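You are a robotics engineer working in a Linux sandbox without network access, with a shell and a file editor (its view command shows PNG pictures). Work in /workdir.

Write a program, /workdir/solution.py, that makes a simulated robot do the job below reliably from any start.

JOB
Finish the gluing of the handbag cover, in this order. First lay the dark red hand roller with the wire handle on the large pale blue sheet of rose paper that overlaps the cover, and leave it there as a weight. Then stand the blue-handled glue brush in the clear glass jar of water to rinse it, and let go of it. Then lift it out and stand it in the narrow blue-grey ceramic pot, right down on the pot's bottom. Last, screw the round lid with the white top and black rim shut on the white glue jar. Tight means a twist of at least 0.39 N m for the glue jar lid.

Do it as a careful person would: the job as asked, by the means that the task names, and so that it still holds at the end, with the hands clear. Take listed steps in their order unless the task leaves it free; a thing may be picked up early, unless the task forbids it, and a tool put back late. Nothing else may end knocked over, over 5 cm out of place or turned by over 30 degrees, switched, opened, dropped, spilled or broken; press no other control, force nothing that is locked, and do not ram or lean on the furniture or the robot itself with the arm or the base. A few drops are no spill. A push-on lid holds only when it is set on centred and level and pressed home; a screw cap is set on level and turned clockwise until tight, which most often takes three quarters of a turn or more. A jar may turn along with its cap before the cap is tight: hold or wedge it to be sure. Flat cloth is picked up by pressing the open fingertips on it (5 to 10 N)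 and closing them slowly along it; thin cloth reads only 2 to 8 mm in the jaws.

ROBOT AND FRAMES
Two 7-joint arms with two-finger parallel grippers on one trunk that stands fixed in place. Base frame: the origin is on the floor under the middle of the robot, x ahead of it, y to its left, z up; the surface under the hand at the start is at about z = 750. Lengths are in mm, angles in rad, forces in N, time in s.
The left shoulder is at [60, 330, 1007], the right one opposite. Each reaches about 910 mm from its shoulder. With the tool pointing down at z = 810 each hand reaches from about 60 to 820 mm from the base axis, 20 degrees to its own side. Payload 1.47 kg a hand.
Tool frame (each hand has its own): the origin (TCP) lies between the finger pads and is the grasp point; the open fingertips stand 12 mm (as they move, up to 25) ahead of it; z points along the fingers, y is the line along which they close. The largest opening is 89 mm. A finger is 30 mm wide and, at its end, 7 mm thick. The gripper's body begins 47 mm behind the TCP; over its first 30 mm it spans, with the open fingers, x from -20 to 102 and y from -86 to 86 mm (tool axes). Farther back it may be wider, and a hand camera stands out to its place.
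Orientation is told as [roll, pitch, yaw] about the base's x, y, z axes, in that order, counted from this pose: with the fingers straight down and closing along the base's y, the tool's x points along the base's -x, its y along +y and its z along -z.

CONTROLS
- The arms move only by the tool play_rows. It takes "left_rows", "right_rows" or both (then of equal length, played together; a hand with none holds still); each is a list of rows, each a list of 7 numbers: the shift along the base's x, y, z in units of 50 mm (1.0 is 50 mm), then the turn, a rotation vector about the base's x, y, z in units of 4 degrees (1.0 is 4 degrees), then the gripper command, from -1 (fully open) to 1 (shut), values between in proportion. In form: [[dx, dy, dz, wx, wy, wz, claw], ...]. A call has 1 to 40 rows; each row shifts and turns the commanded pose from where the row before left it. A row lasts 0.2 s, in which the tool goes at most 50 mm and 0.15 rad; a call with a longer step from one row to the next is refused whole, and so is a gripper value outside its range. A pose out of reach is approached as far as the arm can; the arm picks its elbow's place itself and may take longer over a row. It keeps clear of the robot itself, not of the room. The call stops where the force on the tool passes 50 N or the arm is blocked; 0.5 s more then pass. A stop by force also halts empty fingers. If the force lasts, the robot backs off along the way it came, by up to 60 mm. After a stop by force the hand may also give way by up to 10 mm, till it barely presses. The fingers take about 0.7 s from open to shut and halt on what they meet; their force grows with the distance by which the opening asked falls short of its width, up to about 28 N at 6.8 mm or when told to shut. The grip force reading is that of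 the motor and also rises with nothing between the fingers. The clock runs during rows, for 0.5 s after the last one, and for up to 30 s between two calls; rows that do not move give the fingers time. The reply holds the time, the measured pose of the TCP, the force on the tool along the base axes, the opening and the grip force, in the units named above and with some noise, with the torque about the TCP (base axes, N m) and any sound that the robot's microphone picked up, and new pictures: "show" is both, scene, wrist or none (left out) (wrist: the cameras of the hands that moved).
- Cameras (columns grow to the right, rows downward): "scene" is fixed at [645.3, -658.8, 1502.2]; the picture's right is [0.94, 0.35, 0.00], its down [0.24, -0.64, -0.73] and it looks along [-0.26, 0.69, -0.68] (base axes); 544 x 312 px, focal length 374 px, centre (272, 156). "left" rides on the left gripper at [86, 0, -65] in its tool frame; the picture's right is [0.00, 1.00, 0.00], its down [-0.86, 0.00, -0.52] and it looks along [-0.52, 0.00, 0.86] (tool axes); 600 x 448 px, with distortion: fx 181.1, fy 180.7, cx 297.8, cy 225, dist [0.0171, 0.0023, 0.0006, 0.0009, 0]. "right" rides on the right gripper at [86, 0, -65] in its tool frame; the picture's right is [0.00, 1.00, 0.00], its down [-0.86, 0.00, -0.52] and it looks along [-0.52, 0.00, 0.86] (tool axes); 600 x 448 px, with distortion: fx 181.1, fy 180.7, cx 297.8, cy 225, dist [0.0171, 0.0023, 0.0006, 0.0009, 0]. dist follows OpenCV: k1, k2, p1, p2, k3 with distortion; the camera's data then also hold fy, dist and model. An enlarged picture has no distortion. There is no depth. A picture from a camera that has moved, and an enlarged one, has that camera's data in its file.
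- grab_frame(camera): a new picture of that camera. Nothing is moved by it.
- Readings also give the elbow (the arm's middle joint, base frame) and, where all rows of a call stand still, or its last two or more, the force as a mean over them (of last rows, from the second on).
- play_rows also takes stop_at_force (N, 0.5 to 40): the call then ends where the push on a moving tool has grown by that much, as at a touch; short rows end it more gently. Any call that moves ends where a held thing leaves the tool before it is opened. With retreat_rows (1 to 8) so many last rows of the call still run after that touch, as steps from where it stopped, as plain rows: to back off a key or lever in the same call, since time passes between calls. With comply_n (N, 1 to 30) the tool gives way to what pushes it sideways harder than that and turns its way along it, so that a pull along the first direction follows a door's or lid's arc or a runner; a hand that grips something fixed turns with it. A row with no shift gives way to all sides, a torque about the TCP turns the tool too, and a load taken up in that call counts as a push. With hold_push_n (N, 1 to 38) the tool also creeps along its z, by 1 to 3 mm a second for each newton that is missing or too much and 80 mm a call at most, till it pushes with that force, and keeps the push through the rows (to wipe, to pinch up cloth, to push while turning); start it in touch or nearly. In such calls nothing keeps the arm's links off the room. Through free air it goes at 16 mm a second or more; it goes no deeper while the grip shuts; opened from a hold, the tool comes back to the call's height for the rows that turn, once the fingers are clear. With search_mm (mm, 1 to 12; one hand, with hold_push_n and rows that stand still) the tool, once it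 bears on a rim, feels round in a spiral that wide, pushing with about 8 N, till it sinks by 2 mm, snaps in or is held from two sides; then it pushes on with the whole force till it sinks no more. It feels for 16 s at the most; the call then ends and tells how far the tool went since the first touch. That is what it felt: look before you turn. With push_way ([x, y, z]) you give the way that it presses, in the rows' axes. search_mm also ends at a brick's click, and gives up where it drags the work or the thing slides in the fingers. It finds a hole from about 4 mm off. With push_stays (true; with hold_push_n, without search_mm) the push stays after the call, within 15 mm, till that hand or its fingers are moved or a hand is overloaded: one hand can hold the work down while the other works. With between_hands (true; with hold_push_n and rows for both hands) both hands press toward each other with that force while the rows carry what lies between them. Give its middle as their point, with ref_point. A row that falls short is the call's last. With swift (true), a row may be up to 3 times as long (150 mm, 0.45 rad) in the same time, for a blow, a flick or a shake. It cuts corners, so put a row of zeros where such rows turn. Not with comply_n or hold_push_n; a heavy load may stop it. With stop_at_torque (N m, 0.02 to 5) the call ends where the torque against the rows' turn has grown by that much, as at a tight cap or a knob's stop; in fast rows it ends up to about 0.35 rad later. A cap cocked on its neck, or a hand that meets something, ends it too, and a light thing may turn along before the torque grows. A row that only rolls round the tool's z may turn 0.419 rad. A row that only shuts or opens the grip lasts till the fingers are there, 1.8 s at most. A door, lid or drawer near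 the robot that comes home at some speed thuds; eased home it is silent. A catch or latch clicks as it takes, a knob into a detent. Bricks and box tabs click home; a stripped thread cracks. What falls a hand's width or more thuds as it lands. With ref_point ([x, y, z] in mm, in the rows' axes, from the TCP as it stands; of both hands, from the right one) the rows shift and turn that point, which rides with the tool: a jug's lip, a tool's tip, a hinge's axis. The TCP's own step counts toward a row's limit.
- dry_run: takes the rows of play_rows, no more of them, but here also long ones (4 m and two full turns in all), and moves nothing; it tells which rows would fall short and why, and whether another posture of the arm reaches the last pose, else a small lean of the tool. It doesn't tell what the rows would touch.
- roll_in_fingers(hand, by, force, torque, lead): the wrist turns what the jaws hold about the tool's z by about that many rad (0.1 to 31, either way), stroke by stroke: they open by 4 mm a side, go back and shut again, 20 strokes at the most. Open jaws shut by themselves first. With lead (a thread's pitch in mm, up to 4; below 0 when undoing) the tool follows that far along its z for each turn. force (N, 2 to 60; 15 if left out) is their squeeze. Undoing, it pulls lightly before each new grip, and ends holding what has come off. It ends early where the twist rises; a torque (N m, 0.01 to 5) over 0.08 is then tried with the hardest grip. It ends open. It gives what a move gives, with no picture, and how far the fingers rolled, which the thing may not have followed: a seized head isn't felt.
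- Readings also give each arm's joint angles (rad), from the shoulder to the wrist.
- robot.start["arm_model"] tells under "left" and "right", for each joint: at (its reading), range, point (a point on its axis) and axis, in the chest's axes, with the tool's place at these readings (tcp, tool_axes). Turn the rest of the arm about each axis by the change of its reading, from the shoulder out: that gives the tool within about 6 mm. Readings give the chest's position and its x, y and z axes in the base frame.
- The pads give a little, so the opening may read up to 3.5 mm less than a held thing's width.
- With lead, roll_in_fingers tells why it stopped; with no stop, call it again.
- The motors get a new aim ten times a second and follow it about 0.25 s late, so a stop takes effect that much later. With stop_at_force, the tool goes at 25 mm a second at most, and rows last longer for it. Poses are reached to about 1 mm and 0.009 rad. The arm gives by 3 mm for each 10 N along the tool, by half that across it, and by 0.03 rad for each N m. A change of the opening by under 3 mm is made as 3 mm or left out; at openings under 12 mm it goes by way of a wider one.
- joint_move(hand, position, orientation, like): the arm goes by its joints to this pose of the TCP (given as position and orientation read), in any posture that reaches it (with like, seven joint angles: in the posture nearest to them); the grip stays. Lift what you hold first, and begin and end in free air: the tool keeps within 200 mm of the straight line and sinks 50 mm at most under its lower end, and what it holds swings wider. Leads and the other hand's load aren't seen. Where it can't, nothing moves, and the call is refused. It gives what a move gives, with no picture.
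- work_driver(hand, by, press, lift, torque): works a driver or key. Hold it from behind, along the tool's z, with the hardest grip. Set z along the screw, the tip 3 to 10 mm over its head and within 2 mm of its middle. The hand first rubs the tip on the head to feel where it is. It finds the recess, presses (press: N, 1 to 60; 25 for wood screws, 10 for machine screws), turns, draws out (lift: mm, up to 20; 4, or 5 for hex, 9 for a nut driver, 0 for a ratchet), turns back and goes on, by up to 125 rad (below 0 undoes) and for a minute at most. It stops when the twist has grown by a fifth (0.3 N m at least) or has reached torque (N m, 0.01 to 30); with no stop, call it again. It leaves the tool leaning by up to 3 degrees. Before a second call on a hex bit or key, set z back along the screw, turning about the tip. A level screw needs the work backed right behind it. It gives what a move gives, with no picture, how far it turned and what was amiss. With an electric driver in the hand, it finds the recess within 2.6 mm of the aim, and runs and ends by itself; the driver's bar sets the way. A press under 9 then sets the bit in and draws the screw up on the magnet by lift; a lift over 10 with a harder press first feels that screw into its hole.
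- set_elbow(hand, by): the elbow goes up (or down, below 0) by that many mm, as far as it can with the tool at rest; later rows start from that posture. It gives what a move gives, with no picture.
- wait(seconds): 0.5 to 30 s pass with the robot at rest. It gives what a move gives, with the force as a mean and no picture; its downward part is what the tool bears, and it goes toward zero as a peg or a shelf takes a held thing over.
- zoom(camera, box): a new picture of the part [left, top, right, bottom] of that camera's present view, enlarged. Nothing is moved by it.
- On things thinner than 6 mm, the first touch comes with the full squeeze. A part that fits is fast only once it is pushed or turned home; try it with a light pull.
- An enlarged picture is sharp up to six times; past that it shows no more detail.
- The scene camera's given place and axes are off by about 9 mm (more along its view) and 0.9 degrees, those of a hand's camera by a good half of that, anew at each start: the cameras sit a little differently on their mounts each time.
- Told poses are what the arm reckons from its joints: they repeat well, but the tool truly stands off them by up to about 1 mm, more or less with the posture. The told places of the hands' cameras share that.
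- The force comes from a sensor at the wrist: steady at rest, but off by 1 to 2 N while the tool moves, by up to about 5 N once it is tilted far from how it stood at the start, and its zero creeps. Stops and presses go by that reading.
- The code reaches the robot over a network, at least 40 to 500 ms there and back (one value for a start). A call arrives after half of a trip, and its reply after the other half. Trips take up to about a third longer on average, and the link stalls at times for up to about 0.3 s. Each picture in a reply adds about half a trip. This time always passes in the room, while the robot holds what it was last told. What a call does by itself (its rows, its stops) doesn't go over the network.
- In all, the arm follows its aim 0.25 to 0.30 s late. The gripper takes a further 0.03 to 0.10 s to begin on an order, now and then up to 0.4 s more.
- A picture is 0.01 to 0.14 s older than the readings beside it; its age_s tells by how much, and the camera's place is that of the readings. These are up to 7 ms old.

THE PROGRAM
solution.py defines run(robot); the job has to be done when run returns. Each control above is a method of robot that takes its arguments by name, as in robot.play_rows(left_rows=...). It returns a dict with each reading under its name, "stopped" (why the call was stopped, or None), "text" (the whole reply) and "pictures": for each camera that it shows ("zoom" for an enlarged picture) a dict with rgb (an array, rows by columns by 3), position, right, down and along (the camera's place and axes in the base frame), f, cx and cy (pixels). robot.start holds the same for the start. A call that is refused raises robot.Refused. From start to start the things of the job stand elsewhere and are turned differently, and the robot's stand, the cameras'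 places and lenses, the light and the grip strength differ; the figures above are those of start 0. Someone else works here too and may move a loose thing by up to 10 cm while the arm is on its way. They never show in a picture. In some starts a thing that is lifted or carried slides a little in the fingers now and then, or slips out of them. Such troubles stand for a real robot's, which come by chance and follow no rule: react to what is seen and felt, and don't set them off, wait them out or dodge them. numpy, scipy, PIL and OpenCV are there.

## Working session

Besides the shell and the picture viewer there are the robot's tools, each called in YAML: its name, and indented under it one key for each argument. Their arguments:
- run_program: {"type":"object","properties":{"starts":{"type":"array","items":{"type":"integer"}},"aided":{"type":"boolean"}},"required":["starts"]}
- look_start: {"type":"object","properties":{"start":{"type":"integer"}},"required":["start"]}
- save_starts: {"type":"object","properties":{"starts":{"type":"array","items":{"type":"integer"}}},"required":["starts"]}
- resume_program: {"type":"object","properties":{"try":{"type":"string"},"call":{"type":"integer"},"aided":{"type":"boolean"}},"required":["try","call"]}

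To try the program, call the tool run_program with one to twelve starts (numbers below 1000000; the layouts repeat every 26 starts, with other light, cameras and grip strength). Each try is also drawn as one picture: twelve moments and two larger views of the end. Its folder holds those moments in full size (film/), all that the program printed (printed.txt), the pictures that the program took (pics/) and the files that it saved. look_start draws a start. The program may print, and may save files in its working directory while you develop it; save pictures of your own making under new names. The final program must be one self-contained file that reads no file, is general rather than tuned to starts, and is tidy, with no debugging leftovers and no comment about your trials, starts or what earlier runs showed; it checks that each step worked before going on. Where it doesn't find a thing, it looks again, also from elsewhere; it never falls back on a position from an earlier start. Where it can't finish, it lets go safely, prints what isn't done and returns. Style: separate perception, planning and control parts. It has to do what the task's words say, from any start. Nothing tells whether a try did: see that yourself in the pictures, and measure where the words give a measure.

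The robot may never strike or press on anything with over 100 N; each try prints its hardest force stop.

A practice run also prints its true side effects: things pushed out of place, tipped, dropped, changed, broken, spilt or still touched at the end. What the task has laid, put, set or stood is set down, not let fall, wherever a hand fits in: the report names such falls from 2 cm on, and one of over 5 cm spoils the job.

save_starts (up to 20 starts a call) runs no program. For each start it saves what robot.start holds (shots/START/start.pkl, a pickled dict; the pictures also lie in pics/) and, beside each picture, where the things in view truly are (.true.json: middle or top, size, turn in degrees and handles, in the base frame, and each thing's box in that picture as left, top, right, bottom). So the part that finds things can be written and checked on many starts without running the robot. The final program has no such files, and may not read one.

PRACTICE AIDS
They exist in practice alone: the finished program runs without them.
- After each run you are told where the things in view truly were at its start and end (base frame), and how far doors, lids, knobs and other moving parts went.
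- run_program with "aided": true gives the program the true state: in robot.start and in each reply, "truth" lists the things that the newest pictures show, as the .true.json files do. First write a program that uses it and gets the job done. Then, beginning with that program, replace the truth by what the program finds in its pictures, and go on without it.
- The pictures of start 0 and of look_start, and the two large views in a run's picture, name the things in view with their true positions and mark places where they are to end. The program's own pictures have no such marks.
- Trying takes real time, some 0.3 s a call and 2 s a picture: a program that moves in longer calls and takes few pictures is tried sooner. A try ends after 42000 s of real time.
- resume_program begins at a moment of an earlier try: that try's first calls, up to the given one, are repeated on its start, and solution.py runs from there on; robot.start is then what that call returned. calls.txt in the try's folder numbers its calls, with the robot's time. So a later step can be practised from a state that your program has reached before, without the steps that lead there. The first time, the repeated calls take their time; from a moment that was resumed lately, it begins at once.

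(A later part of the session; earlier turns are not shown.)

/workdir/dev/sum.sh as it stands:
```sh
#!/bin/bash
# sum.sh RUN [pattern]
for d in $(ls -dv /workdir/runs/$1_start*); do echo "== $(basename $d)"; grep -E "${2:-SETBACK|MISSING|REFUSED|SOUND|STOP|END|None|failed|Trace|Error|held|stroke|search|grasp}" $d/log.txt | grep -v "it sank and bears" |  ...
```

run_program:
  starts: [5,6,7,8,9,10,11,12,26,27,28,29]
  aided: true

```text
start 5: the program ran to its end; ended at 366 s after 182 calls; force stops 0; side effects: none; picture: runs/011_start5/film.png
truly, at the start (base frame, mm): brayer middle [597.0, 10.0, 753.0], turned -78.0 degrees; rose paper middle [618.0, 247.0, 751.0], its own corners [[502.0, 303.0, 750.0], [527.0, 157.0, 750.0], [734.0, 192.0, 750.0], [709.0, 338.0, 751.0]], 100% lying open; glue brush middle [320.0, 3.0, 757.0], turned 0.0 degrees; rinse jar top [378.0, 300.0, 755.0], turned 6.0 degrees; brush pot top [342.0, -288.0, 755.0], turned 111.0 degrees; glue jar middle [319.0, -175.0, 787.0], turned 9.0 degrees; brush pot middle [342.0, -288.0, 792.0], turned 111.0 degrees; bone folder middle [535.0, -184.0, 753.0], turned -76.0 degrees; ink dauber middle [630.0, -140.0, 783.0], turned -90.0 degrees; eraser middle [595.0, -305.0, 756.0], turned -20.0 degrees; rinsing jar middle [378.0, 300.0, 797.0], turned 6.0 degrees; rubber stamp middle [640.0, -225.0, 763.0], turned -78.0 degrees; card tag middle [565.0, -385.0, 750.0], turned -84.0 degrees; rubber stamp middle [705.0, -245.0, 763.0], turned -98.0 degrees; card tag middle [570.0, -465.0, 750.0], turned -94.0 degrees; brayer roller middle [647.0, 21.0, 761.0], turned to 0.0 degrees (shut 0.0, open 360.0)
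truly, at the end (base frame, mm): brayer middle [604.0, 244.0, 754.0], turned -78.0 degrees; rose paper middle [618.0, 247.0, 751.0], its own corners [[502.0, 302.0, 750.0], [527.0, 156.0, 750.0], [734.0, 192.0, 750.0], [709.0, 338.0, 751.0]], 100% lying open; glue brush middle [349.0, -303.0, 842.0], turned 27.0 degrees; rinse jar top [378.0, 300.0, 755.0], turned 7.0 degrees; brush pot top [342.0, -288.0, 755.0], turned 111.0 degrees; glue jar middle [319.0, -174.0, 787.0], turned 10.0 degrees; rinsing jar middle [378.0, 300.0, 797.0], turned 7.0 degrees; brush pot middle [342.0, -288.0, 792.0], turned 111.0 degrees
truly, parts that move: brayer roller turns from 0 (shut) to 360 (open) degrees: 0 at the start, -5.7 to 0 on the way, -5.3 at the end; handbag cover spine turns from 90 (shut) to 0 (open) degrees: -0.4 at the start, -0.4 to -0.4 on the way, -0.4 at the end; handbag cover back panel turns from 90 (shut) to 0 (open) degrees: -7.8 at the start, -7.8 to -7.8 on the way, -7.8 at the end; green card leaf turns from 180 (shut) to 0 (open) degrees: 158 at the start, 158 to 158 on the way, 158 at the end; handbag cover flap turns from 90 (shut) to 0 (open) degrees: 90.3 at the start, 90.3 to 90.3 on the way, 90.3 at the end; handbag cover top strip turns from 90 (shut) to 0 (open) degrees: 97.9 at the start, 97.9 to 97.9 on the way, 97.9 at the end
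The job is done.

start 6: the program ran to its end; ended at 943 s after 332 calls; force stops 0; side effects: none; picture: runs/011_start6/film.png
truly, at the start (base frame, mm): brayer middle [647.0, -40.0, 753.0], turned -78.0 degrees; rose paper middle [668.0, 197.0, 751.0], its own corners [[552.0, 253.0, 750.0], [577.0, 107.0, 750.0], [784.0, 142.0, 750.0], [759.0, 288.0, 751.0]], 100% lying open; glue brush middle [370.0, -47.0, 757.0], turned 0.0 degrees; rinse jar top [375.0, 269.0, 755.0], turned 128.0 degrees; brush pot top [494.0, -360.0, 755.0], turned -95.0 degrees; glue jar middle [359.0, -245.0, 787.0], turned 144.0 degrees; brush pot middle [494.0, -360.0, 792.0], turned -95.0 degrees; rinsing jar middle [375.0, 269.0, 797.0], turned 128.0 degrees; bone folder middle [585.0, -234.0, 753.0], turned -76.0 degrees; brayer roller middle [697.0, -29.0, 761.0], turned to 0.0 degrees (shut 0.0, open 360.0); handbag cover middle [691.0, 225.0, 750.0], turned -80.0 degrees; eraser middle [645.0, -355.0, 756.0], turned -20.0 degrees; ink dauber middle [680.0, -190.0, 783.0], turned -90.0 degrees; card tag middle [615.0, -435.0, 750.0], turned -84.0 degrees; rubber stamp middle [690.0, -275.0, 763.0], turned -78.0 degrees; handbag cover spine middle [680.0, 288.0, 751.0], turned to -0.4 degrees (shut 90.0, open 0.0)
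truly, at the end (base frame, mm): brayer middle [654.0, 194.0, 754.0], turned -78.0 degrees; rose paper middle [668.0, 197.0, 751.0], its own corners [[552.0, 252.0, 750.0], [577.0, 107.0, 750.0], [784.0, 142.0, 750.0], [759.0, 288.0, 751.0]], 100% lying open; glue brush middle [375.0, -53.0, 757.0], turned -5.0 degrees; rinse jar top [375.0, 269.0, 755.0], turned 128.0 degrees; brush pot top [494.0, -360.0, 755.0], turned -95.0 degrees; glue jar middle [359.0, -245.0, 787.0], turned 144.0 degrees; brush pot middle [494.0, -360.0, 792.0], turned -95.0 degrees; rinsing jar middle [375.0, 269.0, 797.0], turned 128.0 degrees
truly, parts that move: brayer roller turns from 0 (shut) to 360 (open) degrees: 0 at the start, -8.1 to 0 on the way, -3.7 at the end; handbag cover spine turns from 90 (shut) to 0 (open) degrees: -0.4 at the start, -0.4 to -0.4 on the way, -0.4 at the end; handbag cover back panel turns from 90 (shut) to 0 (open) degrees: -7.8 at the start, -7.8 to -7.8 on the way, -7.8 at the end; handbag cover flap turns from 90 (shut) to 0 (open) degrees: 90.3 at the start, 90.3 to 90.3 on the way, 90.3 at the end; handbag cover top strip turns from 90 (shut) to 0 (open) degrees: 97.9 at the start, 97.9 to 97.9 on the way, 97.9 at the end
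Setback: there is no free way to carry the brush.
Setback: the glass does not stay in one place.
Setback: the glass does not stay in one place.
Setback: the glass does not stay in one place.
Setback: the glass does not stay in one place.
Setback: there is no free way to carry the brush.
Not done: stand the brush in the glass of water; stand the brush in the pot; screw the lid tight on the glue jar; check that everything is still in place.

start 7: the program ran to its end; ended at 406 s after 198 calls; force stops 0; side effects: none; picture: runs/011_start7/film.png
truly, at the start (base frame, mm): brayer middle [597.0, -40.0, 753.0], turned -78.0 degrees; rose paper middle [618.0, 197.0, 751.0], its own corners [[502.0, 253.0, 750.0], [527.0, 107.0, 750.0], [734.0, 142.0, 750.0], [709.0, 288.0, 751.0]], 100% lying open; glue brush middle [320.0, -47.0, 757.0], turned 0.0 degrees; rinse jar top [328.0, 144.0, 755.0], turned -124.0 degrees; brush pot top [315.0, -394.0, 755.0], turned -100.0 degrees; glue jar middle [472.0, -59.0, 787.0], turned -75.0 degrees; ink dauber middle [630.0, -190.0, 783.0], turned -90.0 degrees; bone folder middle [535.0, -234.0, 753.0], turned -76.0 degrees; rubber stamp middle [640.0, -275.0, 763.0], turned -78.0 degrees; eraser middle [595.0, -355.0, 756.0], turned -20.0 degrees; rinsing jar middle [328.0, 144.0, 797.0], turned -124.0 degrees; rubber stamp middle [705.0, -295.0, 763.0], turned -98.0 degrees; card tag middle [565.0, -435.0, 750.0], turned -84.0 degrees; glue jar lid middle [710.0, -114.0, 756.0], turned -90.0 degrees; brush pot middle [315.0, -394.0, 792.0], turned -100.0 degrees; ink pad lid middle [785.0, -365.0, 762.0], turned -78.0 degrees
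truly, at the end (base frame, mm): brayer middle [601.0, 194.0, 754.0], turned -78.0 degrees; rose paper middle [618.0, 197.0, 751.0], its own corners [[502.0, 252.0, 750.0], [527.0, 106.0, 750.0], [734.0, 142.0, 750.0], [709.0, 288.0, 751.0]], 100% lying open; glue brush middle [345.0, 149.0, 832.0], turned 116.0 degrees; rinse jar top [328.0, 144.0, 755.0], turned -124.0 degrees; brush pot top [315.0, -394.0, 755.0], turned -100.0 degrees; glue jar middle [472.0, -59.0, 787.0], turned -75.0 degrees; brush pot middle [315.0, -394.0, 792.0], turned -100.0 degrees
truly, parts that move: green card leaf turns from 180 (shut) to 0 (open) degrees: 158 at the start, 158 to 158 on the way, 158 at the end; handbag cover spine turns from 90 (shut) to 0 (open) degrees: -0.4 at the start, -0.4 to -0.4 on the way, -0.4 at the end; handbag cover back panel turns from 90 (shut) to 0 (open) degrees: -7.8 at the start, -7.8 to -7.8 on the way, -7.8 at the end; brayer roller turns from 0 (shut) to 360 (open) degrees: 0 at the start, -8.6 to 0 on the way, -6.9 at the end; handbag cover top strip turns from 90 (shut) to 0 (open) degrees: 97.9 at the start, 97.9 to 97.9 on the way, 97.9 at the end; handbag cover flap turns from 90 (shut) to 0 (open) degrees: 90.3 at the start, 90.3 to 90.3 on the way, 90.3 at the end
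Setback: the brush is not where it was.
Setback: the brush is not where it was.
Setback: the brush is not to be seen.
Setback: the brush is not where it was.
Setback: the brush is not where it was.
Setback: the brush is not to be seen.
Setback: the brush is not where it was.
Not done: stand the brush in the pot; screw the lid tight on the glue jar; check that everything is still in place.

start 8: the program ran to its end; ended at 472 s after 218 calls; force stops 0; side effects: none; picture: runs/011_start8/film.png
truly, at the start (base frame, mm): brayer middle [597.0, -90.0, 753.0], turned -78.0 degrees; rose paper middle [618.0, 147.0, 751.0], its own corners [[502.0, 203.0, 750.0], [527.0, 57.0, 750.0], [734.0, 92.0, 750.0], [709.0, 238.0, 751.0]], 100% lying open; glue brush middle [320.0, -97.0, 757.0], turned 0.0 degrees; rinse jar top [313.0, 122.0, 755.0], turned -159.0 degrees; brush pot top [468.0, -107.0, 755.0], turned -51.0 degrees; glue jar middle [403.0, -370.0, 787.0], turned -32.0 degrees; rinsing jar middle [313.0, 122.0, 797.0], turned -159.0 degrees; bone folder middle [535.0, -284.0, 753.0], turned -76.0 degrees; brush pot middle [468.0, -107.0, 792.0], turned -51.0 degrees; ink dauber middle [630.0, -240.0, 783.0], turned -90.0 degrees; eraser middle [595.0, -405.0, 756.0], turned -20.0 degrees; rubber stamp middle [640.0, -325.0, 763.0], turned -78.0 degrees; card tag middle [565.0, -485.0, 750.0], turned -84.0 degrees; handbag cover middle [641.0, 175.0, 750.0], turned -80.0 degrees; handbag cover spine middle [630.0, 238.0, 751.0], turned to -0.4 degrees (shut 90.0, open 0.0); handbag cover back panel middle [619.0, 297.0, 757.0], turned to -7.8 degrees (shut 90.0, open 0.0)
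truly, at the end (base frame, mm): brayer middle [600.0, 144.0, 754.0], turned -79.0 degrees; rose paper middle [618.0, 147.0, 751.0], its own corners [[502.0, 202.0, 750.0], [527.0, 57.0, 750.0], [734.0, 92.0, 750.0], [709.0, 238.0, 751.0]], 100% lying open; glue brush middle [485.0, -107.0, 842.0], turned 89.0 degrees; rinse jar top [313.0, 122.0, 755.0], turned -159.0 degrees; brush pot top [468.0, -107.0, 755.0], turned -51.0 degrees; glue jar middle [402.0, -370.0, 787.0], turned -34.0 degrees; glue jar lid middle [402.0, -370.0, 820.0], turned 140.0 degrees
truly, parts that move: handbag cover spine turns from 90 (shut) to 0 (open) degrees: -0.4 at the start, -0.4 to -0.4 on the way, -0.4 at the end; handbag cover back panel turns from 90 (shut) to 0 (open) degrees: -7.8 at the start, -7.8 to -7.8 on the way, -7.8 at the end; brayer roller turns from 0 (shut) to 360 (open) degrees: 0 at the start, -14.7 to 0 on the way, -5.6 at the end; handbag cover top strip turns from 90 (shut) to 0 (open) degrees: 97.9 at the start, 97.9 to 97.9 on the way, 97.9 at the end; handbag cover flap turns from 90 (shut) to 0 (open) degrees: 90.3 at the start, 90.3 to 90.3 on the way, 90.3 at the end; green card leaf turns from 180 (shut) to 0 (open) degrees: 158 at the start, 158 to 158 on the way, 158 at the end
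Setback: the lid is not where it was.
The job is done.

start 9: the program ran to its end; ended at 441 s after 205 calls; force stops 0; side effects: none; picture: runs/011_start9/film.png
truly, at the start (base frame, mm): brayer middle [647.0, -40.0, 753.0], turned -78.0 degrees; rose paper middle [668.0, 197.0, 751.0], its own corners [[552.0, 253.0, 750.0], [577.0, 107.0, 750.0], [784.0, 142.0, 750.0], [759.0, 288.0, 751.0]], 100% lying open; glue brush middle [370.0, -47.0, 757.0], turned 0.0 degrees; rinse jar top [515.0, 358.0, 755.0], turned 65.0 degrees; brush pot top [506.0, -378.0, 755.0], turned 76.0 degrees; glue jar middle [502.0, -247.0, 787.0], turned -121.0 degrees; rinsing jar middle [515.0, 358.0, 797.0], turned 65.0 degrees; brush pot middle [506.0, -378.0, 792.0], turned 76.0 degrees; bone folder middle [585.0, -234.0, 753.0], turned -76.0 degrees; handbag cover middle [691.0, 225.0, 750.0], turned -80.0 degrees; handbag cover spine middle [680.0, 288.0, 751.0], turned to -0.4 degrees (shut 90.0, open 0.0); ink dauber middle [680.0, -190.0, 783.0], turned -90.0 degrees; brayer roller middle [697.0, -29.0, 761.0], turned to 0.0 degrees (shut 0.0, open 360.0); handbag cover back panel middle [669.0, 347.0, 757.0], turned to -7.8 degrees (shut 90.0, open 0.0); rubber stamp middle [690.0, -275.0, 763.0], turned -78.0 degrees; eraser middle [645.0, -355.0, 756.0], turned -20.0 degrees
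truly, at the end (base frame, mm): brayer middle [653.0, 195.0, 754.0], turned -79.0 degrees; rose paper middle [668.0, 197.0, 751.0], its own corners [[552.0, 252.0, 750.0], [577.0, 107.0, 750.0], [784.0, 142.0, 750.0], [759.0, 288.0, 751.0]], 100% lying open; glue brush middle [511.0, -394.0, 841.0], turned 13.0 degrees; rinse jar top [515.0, 358.0, 755.0], turned 65.0 degrees; brush pot top [506.0, -378.0, 755.0], turned 76.0 degrees; glue jar middle [502.0, -246.0, 787.0], turned -122.0 degrees; brush pot middle [506.0, -378.0, 792.0], turned 76.0 degrees; rinsing jar middle [515.0, 358.0, 797.0], turned 65.0 degrees
truly, parts that move: handbag cover spine turns from 90 (shut) to 0 (open) degrees: -0.4 at the start, -0.4 to -0.4 on the way, -0.4 at the end; brayer roller turns from 0 (shut) to 360 (open) degrees: 0 at the start, -5.9 to 1 on the way, 1 at the end; handbag cover back panel turns from 90 (shut) to 0 (open) degrees: -7.8 at the start, -7.8 to -7.8 on the way, -7.8 at the end; handbag cover top strip turns from 90 (shut) to 0 (open) degrees: 97.9 at the start, 97.9 to 97.9 on the way, 97.9 at the end; handbag cover flap turns from 90 (shut) to 0 (open) degrees: 90.3 at the start, 90.3 to 90.3 on the way, 90.3 at the end; green card leaf turns from 180 (shut) to 0 (open) degrees: 158 at the start, 158 to 158 on the way, 158 at the end
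The job is done.

start 10: the program ran to its end; ended at 456 s after 220 calls; force stops 0; side effects: none; picture: runs/011_start10/film.png
truly, at the start (base frame, mm): brayer middle [597.0, -40.0, 753.0], turned -78.0 degrees; rose paper middle [618.0, 197.0, 751.0], its own corners [[502.0, 253.0, 750.0], [527.0, 107.0, 750.0], [734.0, 142.0, 750.0], [709.0, 288.0, 751.0]], 100% lying open; glue brush middle [320.0, -47.0, 757.0], turned 0.0 degrees; rinse jar top [391.0, 120.0, 755.0], turned 161.0 degrees; brush pot top [401.0, -346.0, 755.0], turned 4.0 degrees; glue jar middle [397.0, -259.0, 787.0], turned 53.0 degrees; brush pot middle [401.0, -346.0, 792.0], turned 4.0 degrees; rinsing jar middle [391.0, 120.0, 797.0], turned 161.0 degrees; bone folder middle [535.0, -234.0, 753.0], turned -76.0 degrees; eraser middle [595.0, -355.0, 756.0], turned -20.0 degrees; ink dauber middle [630.0, -190.0, 783.0], turned -90.0 degrees; card tag middle [565.0, -435.0, 750.0], turned -84.0 degrees; rubber stamp middle [640.0, -275.0, 763.0], turned -78.0 degrees; brayer roller middle [647.0, -29.0, 761.0], turned to 0.0 degrees (shut 0.0, open 360.0)
truly, at the end (base frame, mm): brayer middle [604.0, 194.0, 754.0], turned -79.0 degrees; rose paper middle [619.0, 197.0, 751.0], its own corners [[502.0, 252.0, 750.0], [528.0, 106.0, 750.0], [735.0, 142.0, 750.0], [709.0, 288.0, 751.0]], 100% lying open; glue brush middle [407.0, -361.0, 838.0], turned 21.0 degrees; rinse jar top [391.0, 120.0, 755.0], turned 161.0 degrees; brush pot top [401.0, -346.0, 755.0], turned 4.0 degrees; glue jar middle [397.0, -259.0, 787.0], turned 55.0 degrees; brush pot middle [401.0, -346.0, 792.0], turned 4.0 degrees; glue jar lid middle [397.0, -259.0, 820.0],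 turned 169.0 degrees
truly, parts that move: brayer roller turns from 0 (shut) to 360 (open) degrees: 0 at the start, -4.1 to 0 on the way, -2.6 at the end; handbag cover spine turns from 90 (shut) to 0 (open) degrees: -0.4 at the start, -0.4 to -0.3 on the way, -0.3 at the end; handbag cover back panel turns from 90 (shut) to 0 (open) degrees: -7.8 at the start, -7.9 to -7.8 on the way, -7.9 at the end; handbag cover top strip turns from 90 (shut) to 0 (open) degrees: 97.9 at the start, 97.9 to 97.9 on the way, 97.9 at the end; handbag cover flap turns from 90 (shut) to 0 (open) degrees: 90.3 at the start, 90.3 to 90.3 on the way, 90.3 at the end; green card leaf turns from 180 (shut) to 0 (open) degrees: 158 at the start, 158 to 158 on the way, 158 at the end
Setback: the lid is not where it was.
The job is done.

start 11: the program ran to its end; ended at 662 s after 343 calls; force stops 0; side effects: none; picture: runs/011_start11/film.png
truly, at the start (base frame, mm): brayer middle [547.0, -90.0, 753.0], turned -78.0 degrees; rose paper middle [568.0, 147.0, 751.0], its own corners [[452.0, 203.0, 750.0], [477.0, 57.0, 750.0], [684.0, 92.0, 750.0], [659.0, 238.0, 751.0]], 100% lying open; glue brush middle [270.0, -97.0, 757.0], turned 0.0 degrees; rinse jar top [358.0, 186.0, 755.0], turned 29.0 degrees; brush pot top [382.0, -109.0, 755.0], turned 0.0 degrees; glue jar middle [249.0, -235.0, 787.0], turned -7.0 degrees; rinsing jar middle [358.0, 186.0, 797.0], turned 29.0 degrees; brush pot middle [382.0, -109.0, 792.0], turned 0.0 degrees; bone folder middle [485.0, -284.0, 753.0], turned -76.0 degrees; ink dauber middle [580.0, -240.0, 783.0], turned -90.0 degrees; rubber stamp middle [590.0, -325.0, 763.0], turned -78.0 degrees; eraser middle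 [545.0, -405.0, 756.0], turned -20.0 degrees; handbag cover middle [591.0, 175.0, 750.0], turned -80.0 degrees; brayer roller middle [597.0, -79.0, 761.0], turned to 0.0 degrees (shut 0.0, open 360.0); handbag cover spine middle [580.0, 238.0, 751.0], turned to -0.4 degrees (shut 90.0, open 0.0); rubber stamp middle [655.0, -345.0, 763.0], turned -98.0 degrees
truly, at the end (base frame, mm): brayer middle [553.0, 143.0, 754.0], turned -78.0 degrees; rose paper middle [568.0, 147.0, 751.0], its own corners [[452.0, 202.0, 750.0], [477.0, 56.0, 750.0], [684.0, 92.0, 750.0], [659.0, 238.0, 751.0]], 100% lying open; glue brush middle [397.0, -115.0, 842.0], turned 78.0 degrees; rinse jar top [358.0, 186.0, 755.0], turned 29.0 degrees; brush pot top [382.0, -109.0, 755.0], turned 0.0 degrees; glue jar middle [247.0, -236.0, 787.0], turned -9.0 degrees; glue jar lid middle [247.0, -236.0, 820.0], turned 51.0 degrees
truly, parts that move: brayer roller turns from 0 (shut) to 360 (open) degrees: 0 at the start, -9.8 to 0 on the way, -6.8 at the end; handbag cover spine turns from 90 (shut) to 0 (open) degrees: -0.4 at the start, -0.4 to -0.4 on the way, -0.4 at the end; handbag cover back panel turns from 90 (shut) to 0 (open) degrees: -7.8 at the start, -7.8 to -7.8 on the way, -7.8 at the end; handbag cover top strip turns from 90 (shut) to 0 (open) degrees: 97.9 at the start, 97.9 to 97.9 on the way, 97.9 at the end; handbag cover flap turns from 90 (shut) to 0 (open) degrees: 90.3 at the start, 90.3 to 90.3 on the way, 90.3 at the end
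Setback: the lid is not to be seen on the jar.
Setback: the lid is not to be seen on the jar.
Setback: the lid is not to be seen on the jar.
Setback: the lid is not to be seen on the jar.
Setback: the lid is not to be seen on the jar.
Setback: the lid is not to be seen on the jar.
Not done: check that everything is still in place.

start 12: the program ran to its end; ended at 368 s after 186 calls; force stops 0; side effects: none; picture: runs/011_start12/film.png
truly, at the start (base frame, mm): brayer middle [597.0, -40.0, 753.0], turned -78.0 degrees; rose paper middle [618.0, 197.0, 751.0], its own corners [[502.0, 253.0, 750.0], [527.0, 107.0, 750.0], [734.0, 142.0, 750.0], [709.0, 288.0, 751.0]], 100% lying open; glue brush middle [320.0, -47.0, 757.0], turned 0.0 degrees; rinse jar top [410.0, 33.0, 755.0], turned -124.0 degrees; brush pot top [318.0, -304.0, 755.0], turned -167.0 degrees; glue jar middle [421.0, -301.0, 787.0], turned -111.0 degrees; rinsing jar middle [410.0, 33.0, 797.0], turned -124.0 degrees; brush pot middle [318.0, -304.0, 792.0], turned -167.0 degrees; handbag cover middle [641.0, 225.0, 750.0], turned -80.0 degrees; brayer roller middle [647.0, -29.0, 761.0], turned to 0.0 degrees (shut 0.0, open 360.0); bone folder middle [535.0, -234.0, 753.0], turned -76.0 degrees; handbag cover spine middle [630.0, 288.0, 751.0], turned to -0.4 degrees (shut 90.0, open 0.0); handbag cover back panel middle [619.0, 347.0, 757.0], turned to -7.8 degrees (shut 90.0, open 0.0); eraser middle [595.0, -355.0, 756.0], turned -20.0 degrees; pencil middle [707.0, -15.0, 754.0], turned -62.0 degrees; ink dauber middle [630.0, -190.0, 783.0], turned -90.0 degrees
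truly, at the end (base frame, mm): brayer middle [604.0, 195.0, 754.0], turned -79.0 degrees; rose paper middle [618.0, 197.0, 751.0], its own corners [[502.0, 253.0, 750.0], [527.0, 107.0, 750.0], [734.0, 142.0, 750.0], [709.0, 288.0, 751.0]], 100% lying open; glue brush middle [326.0, -319.0, 842.0], turned 31.0 degrees; rinse jar top [410.0, 33.0, 755.0], turned -124.0 degrees; brush pot top [318.0, -304.0, 755.0], turned -167.0 degrees; glue jar middle [422.0, -300.0, 787.0], turned -112.0 degrees; glue jar lid middle [422.0, -300.0, 820.0], turned 53.0 degrees; brush pot middle [318.0, -304.0, 792.0], turned -167.0 degrees
truly, parts that move: brayer roller turns from 0 (shut) to 360 (open) degrees: 0 at the start, -10.4 to 0 on the way, -5 at the end; handbag cover spine turns from 90 (shut) to 0 (open) degrees: -0.4 at the start, -0.4 to -0.4 on the way, -0.4 at the end; handbag cover back panel turns from 90 (shut) to 0 (open) degrees: -7.8 at the start, -7.8 to -7.8 on the way, -7.8 at the end; handbag cover top strip turns from 90 (shut) to 0 (open) degrees: 97.9 at the start, 97.9 to 97.9 on the way, 97.9 at the end
The job is done.

start 26: the program ran to its end; ended at 365 s after 186 calls; force stops 0; side effects: none; picture: runs/011_start26/film.png
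truly, at the start (base frame, mm): brayer middle [547.0, -90.0, 753.0], turned -78.0 degrees; rose paper middle [568.0, 147.0, 751.0], its own corners [[452.0, 203.0, 750.0], [477.0, 57.0, 750.0], [684.0, 92.0, 750.0], [659.0, 238.0, 751.0]], 100% lying open; glue brush middle [270.0, -97.0, 757.0], turned 0.0 degrees; rinse jar top [269.0, 191.0, 755.0], turned -121.0 degrees; brush pot top [287.0, -335.0, 755.0], turned -2.0 degrees; glue jar middle [394.0, -85.0, 787.0], turned -64.0 degrees; bone folder middle [485.0, -284.0, 753.0], turned -76.0 degrees; ink dauber middle [580.0, -240.0, 783.0], turned -90.0 degrees; brush pot middle [287.0, -335.0, 792.0], turned -2.0 degrees; rubber stamp middle [590.0, -325.0, 763.0], turned -78.0 degrees; eraser middle [545.0, -405.0, 756.0], turned -20.0 degrees; rubber stamp middle [655.0, -345.0, 763.0], turned -98.0 degrees; rinsing jar middle [269.0, 191.0, 797.0], turned -121.0 degrees; card tag middle [515.0, -485.0, 750.0], turned -84.0 degrees; brayer roller middle [597.0, -79.0, 761.0], turned to 0.0 degrees (shut 0.0, open 360.0); glue jar lid middle [660.0, -164.0, 756.0], turned -90.0 degrees
truly, at the end (base frame, mm): brayer middle [554.0, 144.0, 754.0], turned -79.0 degrees; rose paper middle [568.0, 147.0, 751.0], its own corners [[452.0, 202.0, 750.0], [477.0, 56.0, 750.0], [684.0, 92.0, 750.0], [659.0, 238.0, 751.0]], 100% lying open; glue brush middle [278.0, -349.0, 841.0], turned -37.0 degrees; rinse jar top [269.0, 191.0, 755.0], turned -121.0 degrees; brush pot top [287.0, -335.0, 755.0], turned -2.0 degrees; glue jar middle [393.0, -84.0, 787.0], turned -63.0 degrees; brush pot middle [287.0, -335.0, 792.0], turned -2.0 degrees
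truly, parts that move: brayer roller turns from 0 (shut) to 360 (open) degrees: 0 at the start, -11.4 to 0 on the way, -10.6 at the end; handbag cover spine turns from 90 (shut) to 0 (open) degrees: -0.4 at the start, -0.4 to -0.4 on the way, -0.4 at the end; handbag cover back panel turns from 90 (shut) to 0 (open) degrees: -7.8 at the start, -7.8 to -7.8 on the way, -7.8 at the end; handbag cover top strip turns from 90 (shut) to 0 (open) degrees: 97.9 at the start, 97.9 to 97.9 on the way, 97.9 at the end; handbag cover flap turns from 90 (shut) to 0 (open) degrees: 90.3 at the start, 90.3 to 90.3 on the way, 90.3 at the end
The job is done.

start 27: the program ran to its end; ended at 608 s after 280 calls; force stops 0; side effects: none; picture: runs/011_start27/film.png
truly, at the start (base frame, mm): brayer middle [597.0, -90.0, 753.0], turned -78.0 degrees; rose paper middle [618.0, 147.0, 751.0], its own corners [[502.0, 203.0, 750.0], [527.0, 57.0, 750.0], [734.0, 92.0, 750.0], [709.0, 238.0, 751.0]], 100% lying open; glue brush middle [320.0, -97.0, 757.0], turned 0.0 degrees; rinse jar top [283.0, 65.0, 755.0], turned -108.0 degrees; brush pot top [405.0, -177.0, 755.0], turned -35.0 degrees; glue jar middle [443.0, 36.0, 787.0], turned 103.0 degrees; brush pot middle [405.0, -177.0, 792.0], turned -35.0 degrees; rinsing jar middle [283.0, 65.0, 797.0], turned -108.0 degrees; bone folder middle [535.0, -284.0, 753.0], turned -76.0 degrees; ink dauber middle [630.0, -240.0, 783.0], turned -90.0 degrees; handbag cover spine middle [630.0, 238.0, 751.0], turned to -0.4 degrees (shut 90.0, open 0.0); handbag cover middle [641.0, 175.0, 750.0], turned -80.0 degrees; handbag cover back panel middle [619.0, 297.0, 757.0], turned to -7.8 degrees (shut 90.0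, open 0.0); brayer roller middle [647.0, -79.0, 761.0], turned to 0.0 degrees (shut 0.0, open 360.0); rubber stamp middle [640.0, -325.0, 763.0], turned -78.0 degrees; eraser middle [595.0, -405.0, 756.0], turned -20.0 degrees
truly, at the end (base frame, mm): brayer middle [605.0, 143.0, 754.0], turned -78.0 degrees; rose paper middle [618.0, 147.0, 751.0], its own corners [[502.0, 202.0, 750.0], [528.0, 56.0, 750.0], [734.0, 92.0, 750.0], [709.0, 238.0, 751.0]], 100% lying open; glue brush middle [399.0, -193.0, 841.0], turned -16.0 degrees; rinse jar top [283.0, 65.0, 755.0], turned -108.0 degrees; brush pot top [405.0, -177.0, 755.0], turned -35.0 degrees; glue jar middle [441.0, 35.0, 787.0], turned 100.0 degrees
truly, parts that move: handbag cover spine turns from 90 (shut) to 0 (open) degrees: -0.4 at the start, -0.4 to -0.4 on the way, -0.4 at the end; handbag cover back panel turns from 90 (shut) to 0 (open) degrees: -7.8 at the start, -7.8 to -7.8 on the way, -7.8 at the end; brayer roller turns from 0 (shut) to 360 (open) degrees: 0 at the start, -8.8 to 0 on the way, -8.3 at the end; handbag cover top strip turns from 90 (shut) to 0 (open) degrees: 97.9 at the start, 97.9 to 97.9 on the way, 97.9 at the end; handbag cover flap turns from 90 (shut) to 0 (open) degrees: 90.3 at the start, 90.3 to 90.3 on the way, 90.3 at the end
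Setback: the brush does not stay in one place.
Setback: the brush does not stay in one place.
Setback: the brush is not where it was.
The job is done.

start 28: the program ran to its end; ended at 397 s after 187 calls; force stops 0; side effects: none; picture: runs/011_start28/film.png
truly, at the start (base frame, mm): brayer middle [547.0, -90.0, 753.0], turned -78.0 degrees; rose paper middle [568.0, 147.0, 751.0], its own corners [[452.0, 203.0, 750.0], [477.0, 57.0, 750.0], [684.0, 92.0, 750.0], [659.0, 238.0, 751.0]], 100% lying open; glue brush middle [270.0, -97.0, 757.0], turned 0.0 degrees; rinse jar top [391.0, 223.0, 755.0], turned -143.0 degrees; brush pot top [211.0, -258.0, 755.0], turned -22.0 degrees; glue jar middle [381.0, -100.0, 787.0], turned -10.0 degrees; rinsing jar middle [391.0, 223.0, 797.0], turned -143.0 degrees; ink dauber middle [580.0, -240.0, 783.0], turned -90.0 degrees; bone folder middle [485.0, -284.0, 753.0], turned -76.0 degrees; rubber stamp middle [590.0, -325.0, 763.0], turned -78.0 degrees; brush pot middle [211.0, -258.0, 792.0], turned -22.0 degrees; brayer roller middle [597.0, -79.0, 761.0], turned to 0.0 degrees (shut 0.0, open 360.0); eraser middle [545.0, -405.0, 756.0], turned -20.0 degrees; handbag cover middle [591.0, 175.0, 750.0], turned -80.0 degrees; glue jar lid middle [660.0, -164.0, 756.0], turned -90.0 degrees; rubber stamp middle [655.0, -345.0, 763.0], turned -98.0 degrees
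truly, at the end (base frame, mm): brayer middle [554.0, 143.0, 754.0], turned -79.0 degrees; rose paper middle [568.0, 147.0, 751.0], its own corners [[452.0, 202.0, 750.0], [477.0, 56.0, 750.0], [684.0, 92.0, 750.0], [659.0, 238.0, 751.0]], 100% lying open; glue brush middle [200.0, -270.0, 840.0], turned -41.0 degrees; rinse jar top [391.0, 223.0, 755.0], turned -143.0 degrees; brush pot top [211.0, -258.0, 755.0], turned -22.0 degrees; glue jar middle [380.0, -100.0, 787.0], turned -12.0 degrees; brush pot middle [211.0, -258.0, 792.0], turned -22.0 degrees
truly, parts that move: brayer roller turns from 0 (shut) to 360 (open) degrees: 0 at the start, -8.1 to 0 on the way, -6.3 at the end; handbag cover spine turns from 90 (shut) to 0 (open) degrees: -0.4 at the start, -0.4 to -0.4 on the way, -0.4 at the end; handbag cover back panel turns from 90 (shut) to 0 (open) degrees: -7.8 at the start, -7.8 to -7.8 on the way, -7.8 at the end; handbag cover top strip turns from 90 (shut) to 0 (open) degrees: 97.9 at the start, 97.9 to 97.9 on the way, 97.9 at the end; handbag cover flap turns from 90 (shut) to 0 (open) degrees: 90.3 at the start, 90.3 to 90.3 on the way, 90.3 at the end
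The job is done.

start 29: the program ran to its end; ended at 375 s after 191 calls; force stops 0; side effects: none; picture: runs/011_start29/film.png
truly, at the start (base frame, mm): brayer middle [547.0, -90.0, 753.0], turned -78.0 degrees; rose paper middle [568.0, 147.0, 751.0], its own corners [[452.0, 203.0, 750.0], [477.0, 57.0, 750.0], [684.0, 92.0, 750.0], [659.0, 238.0, 751.0]], 100% lying open; glue brush middle [270.0, -97.0, 757.0], turned 0.0 degrees; rinse jar top [271.0, 174.0, 755.0], turned -177.0 degrees; brush pot top [340.0, -358.0, 755.0], turned -130.0 degrees; glue jar middle [351.0, 12.0, 787.0], turned -149.0 degrees; ink dauber middle [580.0, -240.0, 783.0], turned -90.0 degrees; bone folder middle [485.0, -284.0, 753.0], turned -76.0 degrees; rubber stamp middle [590.0, -325.0, 763.0], turned -78.0 degrees; brush pot middle [340.0, -358.0, 792.0], turned -130.0 degrees; rinsing jar middle [271.0, 174.0, 797.0], turned -177.0 degrees; eraser middle [545.0, -405.0, 756.0], turned -20.0 degrees; handbag cover middle [591.0, 175.0, 750.0], turned -80.0 degrees; rubber stamp middle [655.0, -345.0, 763.0], turned -98.0 degrees; handbag cover spine middle [580.0, 238.0, 751.0], turned to -0.4 degrees (shut 90.0, open 0.0); glue jar lid middle [660.0, -164.0, 756.0], turned -90.0 degrees
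truly, at the end (base frame, mm): brayer middle [550.0, 143.0, 754.0], turned -79.0 degrees; rose paper middle [568.0, 147.0, 751.0], its own corners [[452.0, 202.0, 750.0], [477.0, 57.0, 750.0], [684.0, 92.0, 750.0], [659.0, 238.0, 751.0]], 100% lying open; glue brush middle [342.0, -374.0, 842.0], turned 1.0 degrees; rinse jar top [271.0, 174.0, 755.0], turned -177.0 degrees; brush pot top [340.0, -358.0, 755.0], turned -130.0 degrees; glue jar middle [350.0, 13.0, 787.0], turned -149.0 degrees; brush pot middle [340.0, -358.0, 792.0], turned -130.0 degrees
truly, parts that move: handbag cover spine turns from 90 (shut) to 0 (open) degrees: -0.4 at the start, -0.4 to -0.4 on the way, -0.4 at the end; brayer roller turns from 0 (shut) to 360 (open) degrees: 0 at the start, -3.1 to 0 on the way, -0.8 at the end; handbag cover back panel turns from 90 (shut) to 0 (open) degrees: -7.8 at the start, -7.8 to -7.8 on the way, -7.8 at the end; handbag cover top strip turns from 90 (shut) to 0 (open) degrees: 97.9 at the start, 97.9 to 97.9 on the way, 97.9 at the end; handbag cover flap turns from 90 (shut) to 0 (open) degrees: 90.3 at the start, 90.3 to 90.3 on the way, 90.3 at the end; green card leaf turns from 180 (shut) to 0 (open) degrees: 158 at the start, 158 to 158 on the way, 158 at the end
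The job is done.
```

```bash
cd /workdir; dev/sum.sh 011 "SETBACK|MISSING|REFUSED|SOUND|STOP|END|failed|Trace|Error|moved ([4-9]|[0-9][0-9]+)\.[0-9] m[0-9.]+ err[^]]*\] $" 170
```

```text
== 011_start5
366 END calls 182 views 45 real 863s
== 011_start6
114  review glass v [16] moved 129.9 m2.09 err[-130.5    4.6    0.5] 
120  review glass v [21] moved 59.6 m1.65 err[-130.3   64.2    0.5] 
125  review glass v [22] moved 144.5 m1.75 err[-169.8  203.2    0.5] 
125 SETBACK there is no free way to carry the brush call 59
252  review glass v [37] moved 131.0 m2.19 err[-131.1  -12.2    0.5] 
258  review glass v [38] moved 131.2 m1.73 err[-0.5  0.4  0.5] 
262  review glass v [45] moved 130.8 m2.23 err[-131.2    5.6    0.5] 
268  review glass v [46] moved 130.8 m1.68 err[-0.5  0.9  0.5] 
268 SETBACK the glass does not stay in one place call 112
406  review glass v [61] moved 131.7 m2.15 err[-131.3  -18.5    0.5] 
412  review glass v [62] moved 132.2 m1.97 err[-0.4  0.5  0.5] 
416  review glass v [69] moved 132.2 m2.17 err[-131.3  -17.7    0.5] 
422  review glass v [70] moved 131.9 m1.99 err[-0.7  0.6  0.5] 
422 SETBACK the glass does not stay in one place call 166
562  review glass v [85] moved 132.7 m2.14 err[-131.1   27.1    0.5] 
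569  review glass v [86] moved 147.0 m1.64 err[-171.1  168.6    0.5] 
574  review glass v [91] moved 137.7 m1.68 err[-128.6   37.6    0.5] 
578  review glass v [92] moved 138.1 m1.70 err[-171.7  168.8    0.5] 
578 SETBACK the glass does not stay in one place call 218
718  review glass v [107] moved 131.7 m2.14 err[-130.7  -21.3    0.5] 
724  review glass v [108] moved 133.1 m2.19 err[0.6 0.7 0.5] 
728  review glass v [115] moved 133.4 m2.24 err[-130.7   24.5    0.5] 
735  review glass v [116] moved 153.5 m1.70 err[-169.2  173.1    0.5] 
735 SETBACK the glass does not stay in one place call 272
874  review glass v [131] moved 130.4 m2.09 err[-130.7   -9.5    0.5] 
879  review glass v [136] moved 76.1 m1.74 err[-129.8   66.6    0.5] 
884  review glass v [137] moved 145.8 m1.68 err[-169.2  206.9    0.5] 
884 SETBACK there is no free way to carry the brush call 322
943 END calls 332 views 140 real 1712s
== 011_start7
120  review glass v [17, 19] moved 130.4 m2.45 err[-127.8  -18.6    0.5] 
120 SETBACK the brush is not where it was call 59
172  review glass v [28, 30] moved 129.4 m2.56 err[-128.2  -10.9    0.5] 
172 SETBACK the brush is not where it was call 84
208 survey v 33 paper 1.6err[ 0.5 -0.7 -1. ] glass 1.7err[0.9 0.4 0.5] pot 2.1err[-0.6 -0.9  0.5] jar 2.3err[-0.   0.3  0. ] roller 4.4err[-0.1  0.5 -1. ] lid 1.7err[-1.1
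208 SETBACK the brush is not to be seen call 102
258  review glass v [45, 47] moved 129.2 m2.49 err[-127.3  -16.4    0.5] 
258  review glass v [49] moved 5.3 m1.53 err[-127.3  -11.1    0.5] 
258 SETBACK the brush is not where it was call 126
309  review glass v [56, 58] moved 130.9 m2.80 err[-128.1  -23.4    0.5] 
309 SETBACK the brush is not where it was call 152
344 survey v 61 paper 1.5err[ 0.6 -0.6 -1. ] glass 1.8err[1.  0.1 0.5] pot 2.1err[-0.7 -0.9  0.5] jar 2.3err[0.  0.3 0. ] roller 4.6err[ 0.   0.3 -1. ] lid 1.7err[-0.9  0
344 SETBACK the brush is not to be seen call 170
395  review glass v [73, 75] moved 129.4 m2.38 err[-127.5  -19.9    0.5] 
395  review glass v [77] moved 4.7 m1.34 err[-127.9  -24.6    0.5] 
395 SETBACK the brush is not where it was call 194
406 END calls 198 views 78 real 754s
== 011_start8
77  review roller v [9] moved 4.3 m4.88 err[1.4 0.3 0.2] 
207 SETBACK the lid is not where it was call 100
472 END calls 218 views 57 real 1059s
== 011_start9
118  review glass v [16] moved 4.5 m3.29 err[2.3 4.7 0.5] 
133  review glass v [17, 19] moved 4.0 m2.60 err[0.7 1.  0.5] 
176  review glass v [26, 28] moved 6.6 m1.74 err[2.3 4.  0.5] 
194  review glass v [29, 31] moved 6.2 m2.55 err[ 1.8 -2.2  0.5] 
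230  review pot v [42, 44] moved 4.8 m2.06 err[ 0.9 -2.5  0.5] 
441 END calls 205 views 58 real 985s
== 011_start10
164  review pot v [26] moved 4.5 m2.27 err[-1.7 -0.4  0.5] 
209  review lid v [35] moved 5.1 m0.90 err[ 0.7 -3.7  0.2] 
210 SETBACK the lid is not where it was call 100
293  review lid v [47] moved 5.1 m1.82 err[-2.2 -2.2  0.2] 
456 END calls 220 views 57 real 989s
== 011_start11
102  review glass v [16] moved 4.1 m1.65 err[ 0.3 -4.1  0.5] 
142  review pot v [30] moved 4.3 m2.51 err[-0.2 -4.7  0.5] 
190  review lid v [40] moved 7.2 m1.82 err[-6.   0.1  0.2] 
342 survey v 43 paper 1.6err[-1.1 -0.2 -1. ] glass 2.8err[-0.7 -0.1  0.5] pot 2.3err[-1.2  0.3  0.5] jar 1.6err[-0.5 -0.6  0. ] roller 4.1err[-2.1  0.2 -1. ] brush 3.7err
342 SETBACK the lid is not to be seen on the jar call 191
374 survey v 49 paper 1.6err[-1.1 -0.1 -1. ] glass 3.7err[-0.8  0.3  0.5] pot 2.5err[-0.9 -0.1  0.5] jar 1.5err[-0.1 -0.5  0. ] roller 3.6err[-2.4  0.1 -1. ] brush 3.9err
404 survey v 55 paper 1.6err[-1.4 -0.1 -1. ] glass 3.7err[-1.1 -0.   0.5] pot 2.5err[-1.3  0.1  0.5] jar 1.5err[-0.3  0.1  0. ] roller 3.8err[-2.2 -0.1 -1. ] brush 3.0err
404 SETBACK the lid is not to be seen on the jar call 221
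436 survey v 61 paper 1.7err[-1.2 -0.3 -1. ] glass 2.7err[-0.9 -0.1  0.5] pot 2.4err[-1.5  0.1  0.5] jar 1.6err[-0.9 -0.8  0. ] roller 3.8err[-1.9 -0.1 -1. ] brush 3.4err
466 survey v 67 paper 1.6err[-1.2 -0.  -1. ] glass 3.6err[-0.8  0.4  0.5] pot 2.6err[-1.3 -0.   0.5] jar 1.5err[-0.7 -0.4  0. ] roller 3.6err[-2.3  0.1 -1. ] brush 3.8err
466 SETBACK the lid is not to be seen on the jar call 251
499 survey v 73 paper 1.6err[-1.4 -0.1 -1. ] glass 3.6err[-0.9  0.   0.5] pot 2.5err[-1.4  0.1  0.5] jar 1.5err[-0.4 -0.   0. ] roller 3.9err[-2.3  0.2 -1. ] brush 2.7err
529 survey v 79 paper 1.6err[-1.1 -0.2 -1. ] glass 2.7err[-1.1  0.   0.5] pot 2.4err[-1.3 -0.2  0.5] jar 1.6err[-0.8 -1.3  0. ] roller 4.0err[-1.9  0.2 -1. ] brush 2.7err
529 SETBACK the lid is not to be seen on the jar call 281
562 survey v 85 paper 1.6err[-1.3  0.2 -1. ] glass 3.7err[-1.   0.2  0.5] pot 2.5err[-1.2 -0.2  0.5] jar 1.5err[-0.4 -0.7  0. ] roller 3.9err[-2.5  0.5 -1. ] brush 4.0err
593 survey v 91 paper 1.6err[-1.2  0.  -1. ] glass 3.7err[-0.9  0.1  0.5] pot 2.5err[-1.3  0.1  0.5] jar 1.5err[-0.3  0.   0. ] roller 3.8err[-2.2  0.5 -1. ] brush 3.1err
593 SETBACK the lid is not to be seen on the jar call 311
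625 survey v 97 paper 1.6err[-1.3 -0.3 -1. ] glass 2.8err[-0.6 -0.1  0.5] pot 2.3err[-1.2  0.6  0.5] jar 1.6err[-0.3 -0.6  0. ] roller 3.8err[-2.1 -0.1 -1. ] brush 2.9err
655 survey v 103 paper 1.6err[-1.3 -0.2 -1. ] glass 3.6err[-0.8  0.1  0.5] pot 2.5err[-1.2 -0.2  0.5] jar 1.5err[-0.6 -0.8  0. ] roller 3.8err[-2.4  0.  -1. ] brush 3.8er
655 SETBACK the lid is not to be seen on the jar call 341
662 END calls 343 views 109 real 1313s
== 011_start12
368 END calls 186 views 45 real 857s
== 011_start26
152  review pot v [26] moved 5.1 m2.44 err[-1.8  1.4  0.5] 
364 END calls 186 views 45 real 871s
== 011_start27
148 SETBACK the brush does not stay in one place call 56
254 SETBACK the brush does not stay in one place call 96
336  review glass v [40, 42] moved 98.7 m1.45 err[-82.1 -48.3   0.5] 
336  review glass v [44] moved 15.3 m1.46 err[-82.2 -63.6   0.5] 
336 SETBACK the brush is not where it was call 137
608 END calls 280 views 76 real 1259s
== 011_start28
166  review pot v [26] moved 4.6 m1.72 err[-2.   1.3  0.5] 
211  review lid v [35] moved 4.0 m1.82 err[-1.1 -2.2  0.2] 
397 END calls 187 views 45 real 916s
== 011_start29
110  review glass v [16] moved 4.3 m1.43 err[ 1.4 -3.   0.5] 
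375 END calls 191 views 45 real 883s
```

```bash
cd /workdir; ls; wc -l src/*; ls runs | tail -30; cat dev/build.sh
```

```text
dev
pics
runs
shots
solution.py
src
start0
tab.py
v
   29 src/00_head.py
  215 src/10_geometry.py
  109 src/20_views.py
  159 src/22_shapes.py
  157 src/24_fitting.py
  169 src/26_scene.py
   99 src/30_kinematics.py
  150 src/32_routes.py
  276 src/34_plans.py
  175 src/40_control.py
  294 src/50_job.py
 1832 total
007_start1
008_start0
008_start10
008_start11
008_start12
008_start2
008_start3
008_start4
008_start5
008_start6
008_start7
008_start8
008_start9
009_start0
010_start1
010_start2
010_start3
010_start4
011_start10
011_start11
011_start12
011_start26
011_start27
011_start28
011_start29
011_start5
011_start6
011_start7
011_start8
011_start9
#!/bin/bash
# build.sh [final]
cd /workdir; python - "$1" <<'PY'
import glob,sys
parts=[open(f).read().strip('\n') for f in sorted(glob.glob('src/*.py'))]
s='\n\n\n'.join(parts)+'\n'
if sys.argv[1]!='final': s+=open('dev/tap.py').read()
open('solution.py','w').write(s); compile(s,'solution.py','exec'); print(len(s.splitlines()),'lines')
PY
```

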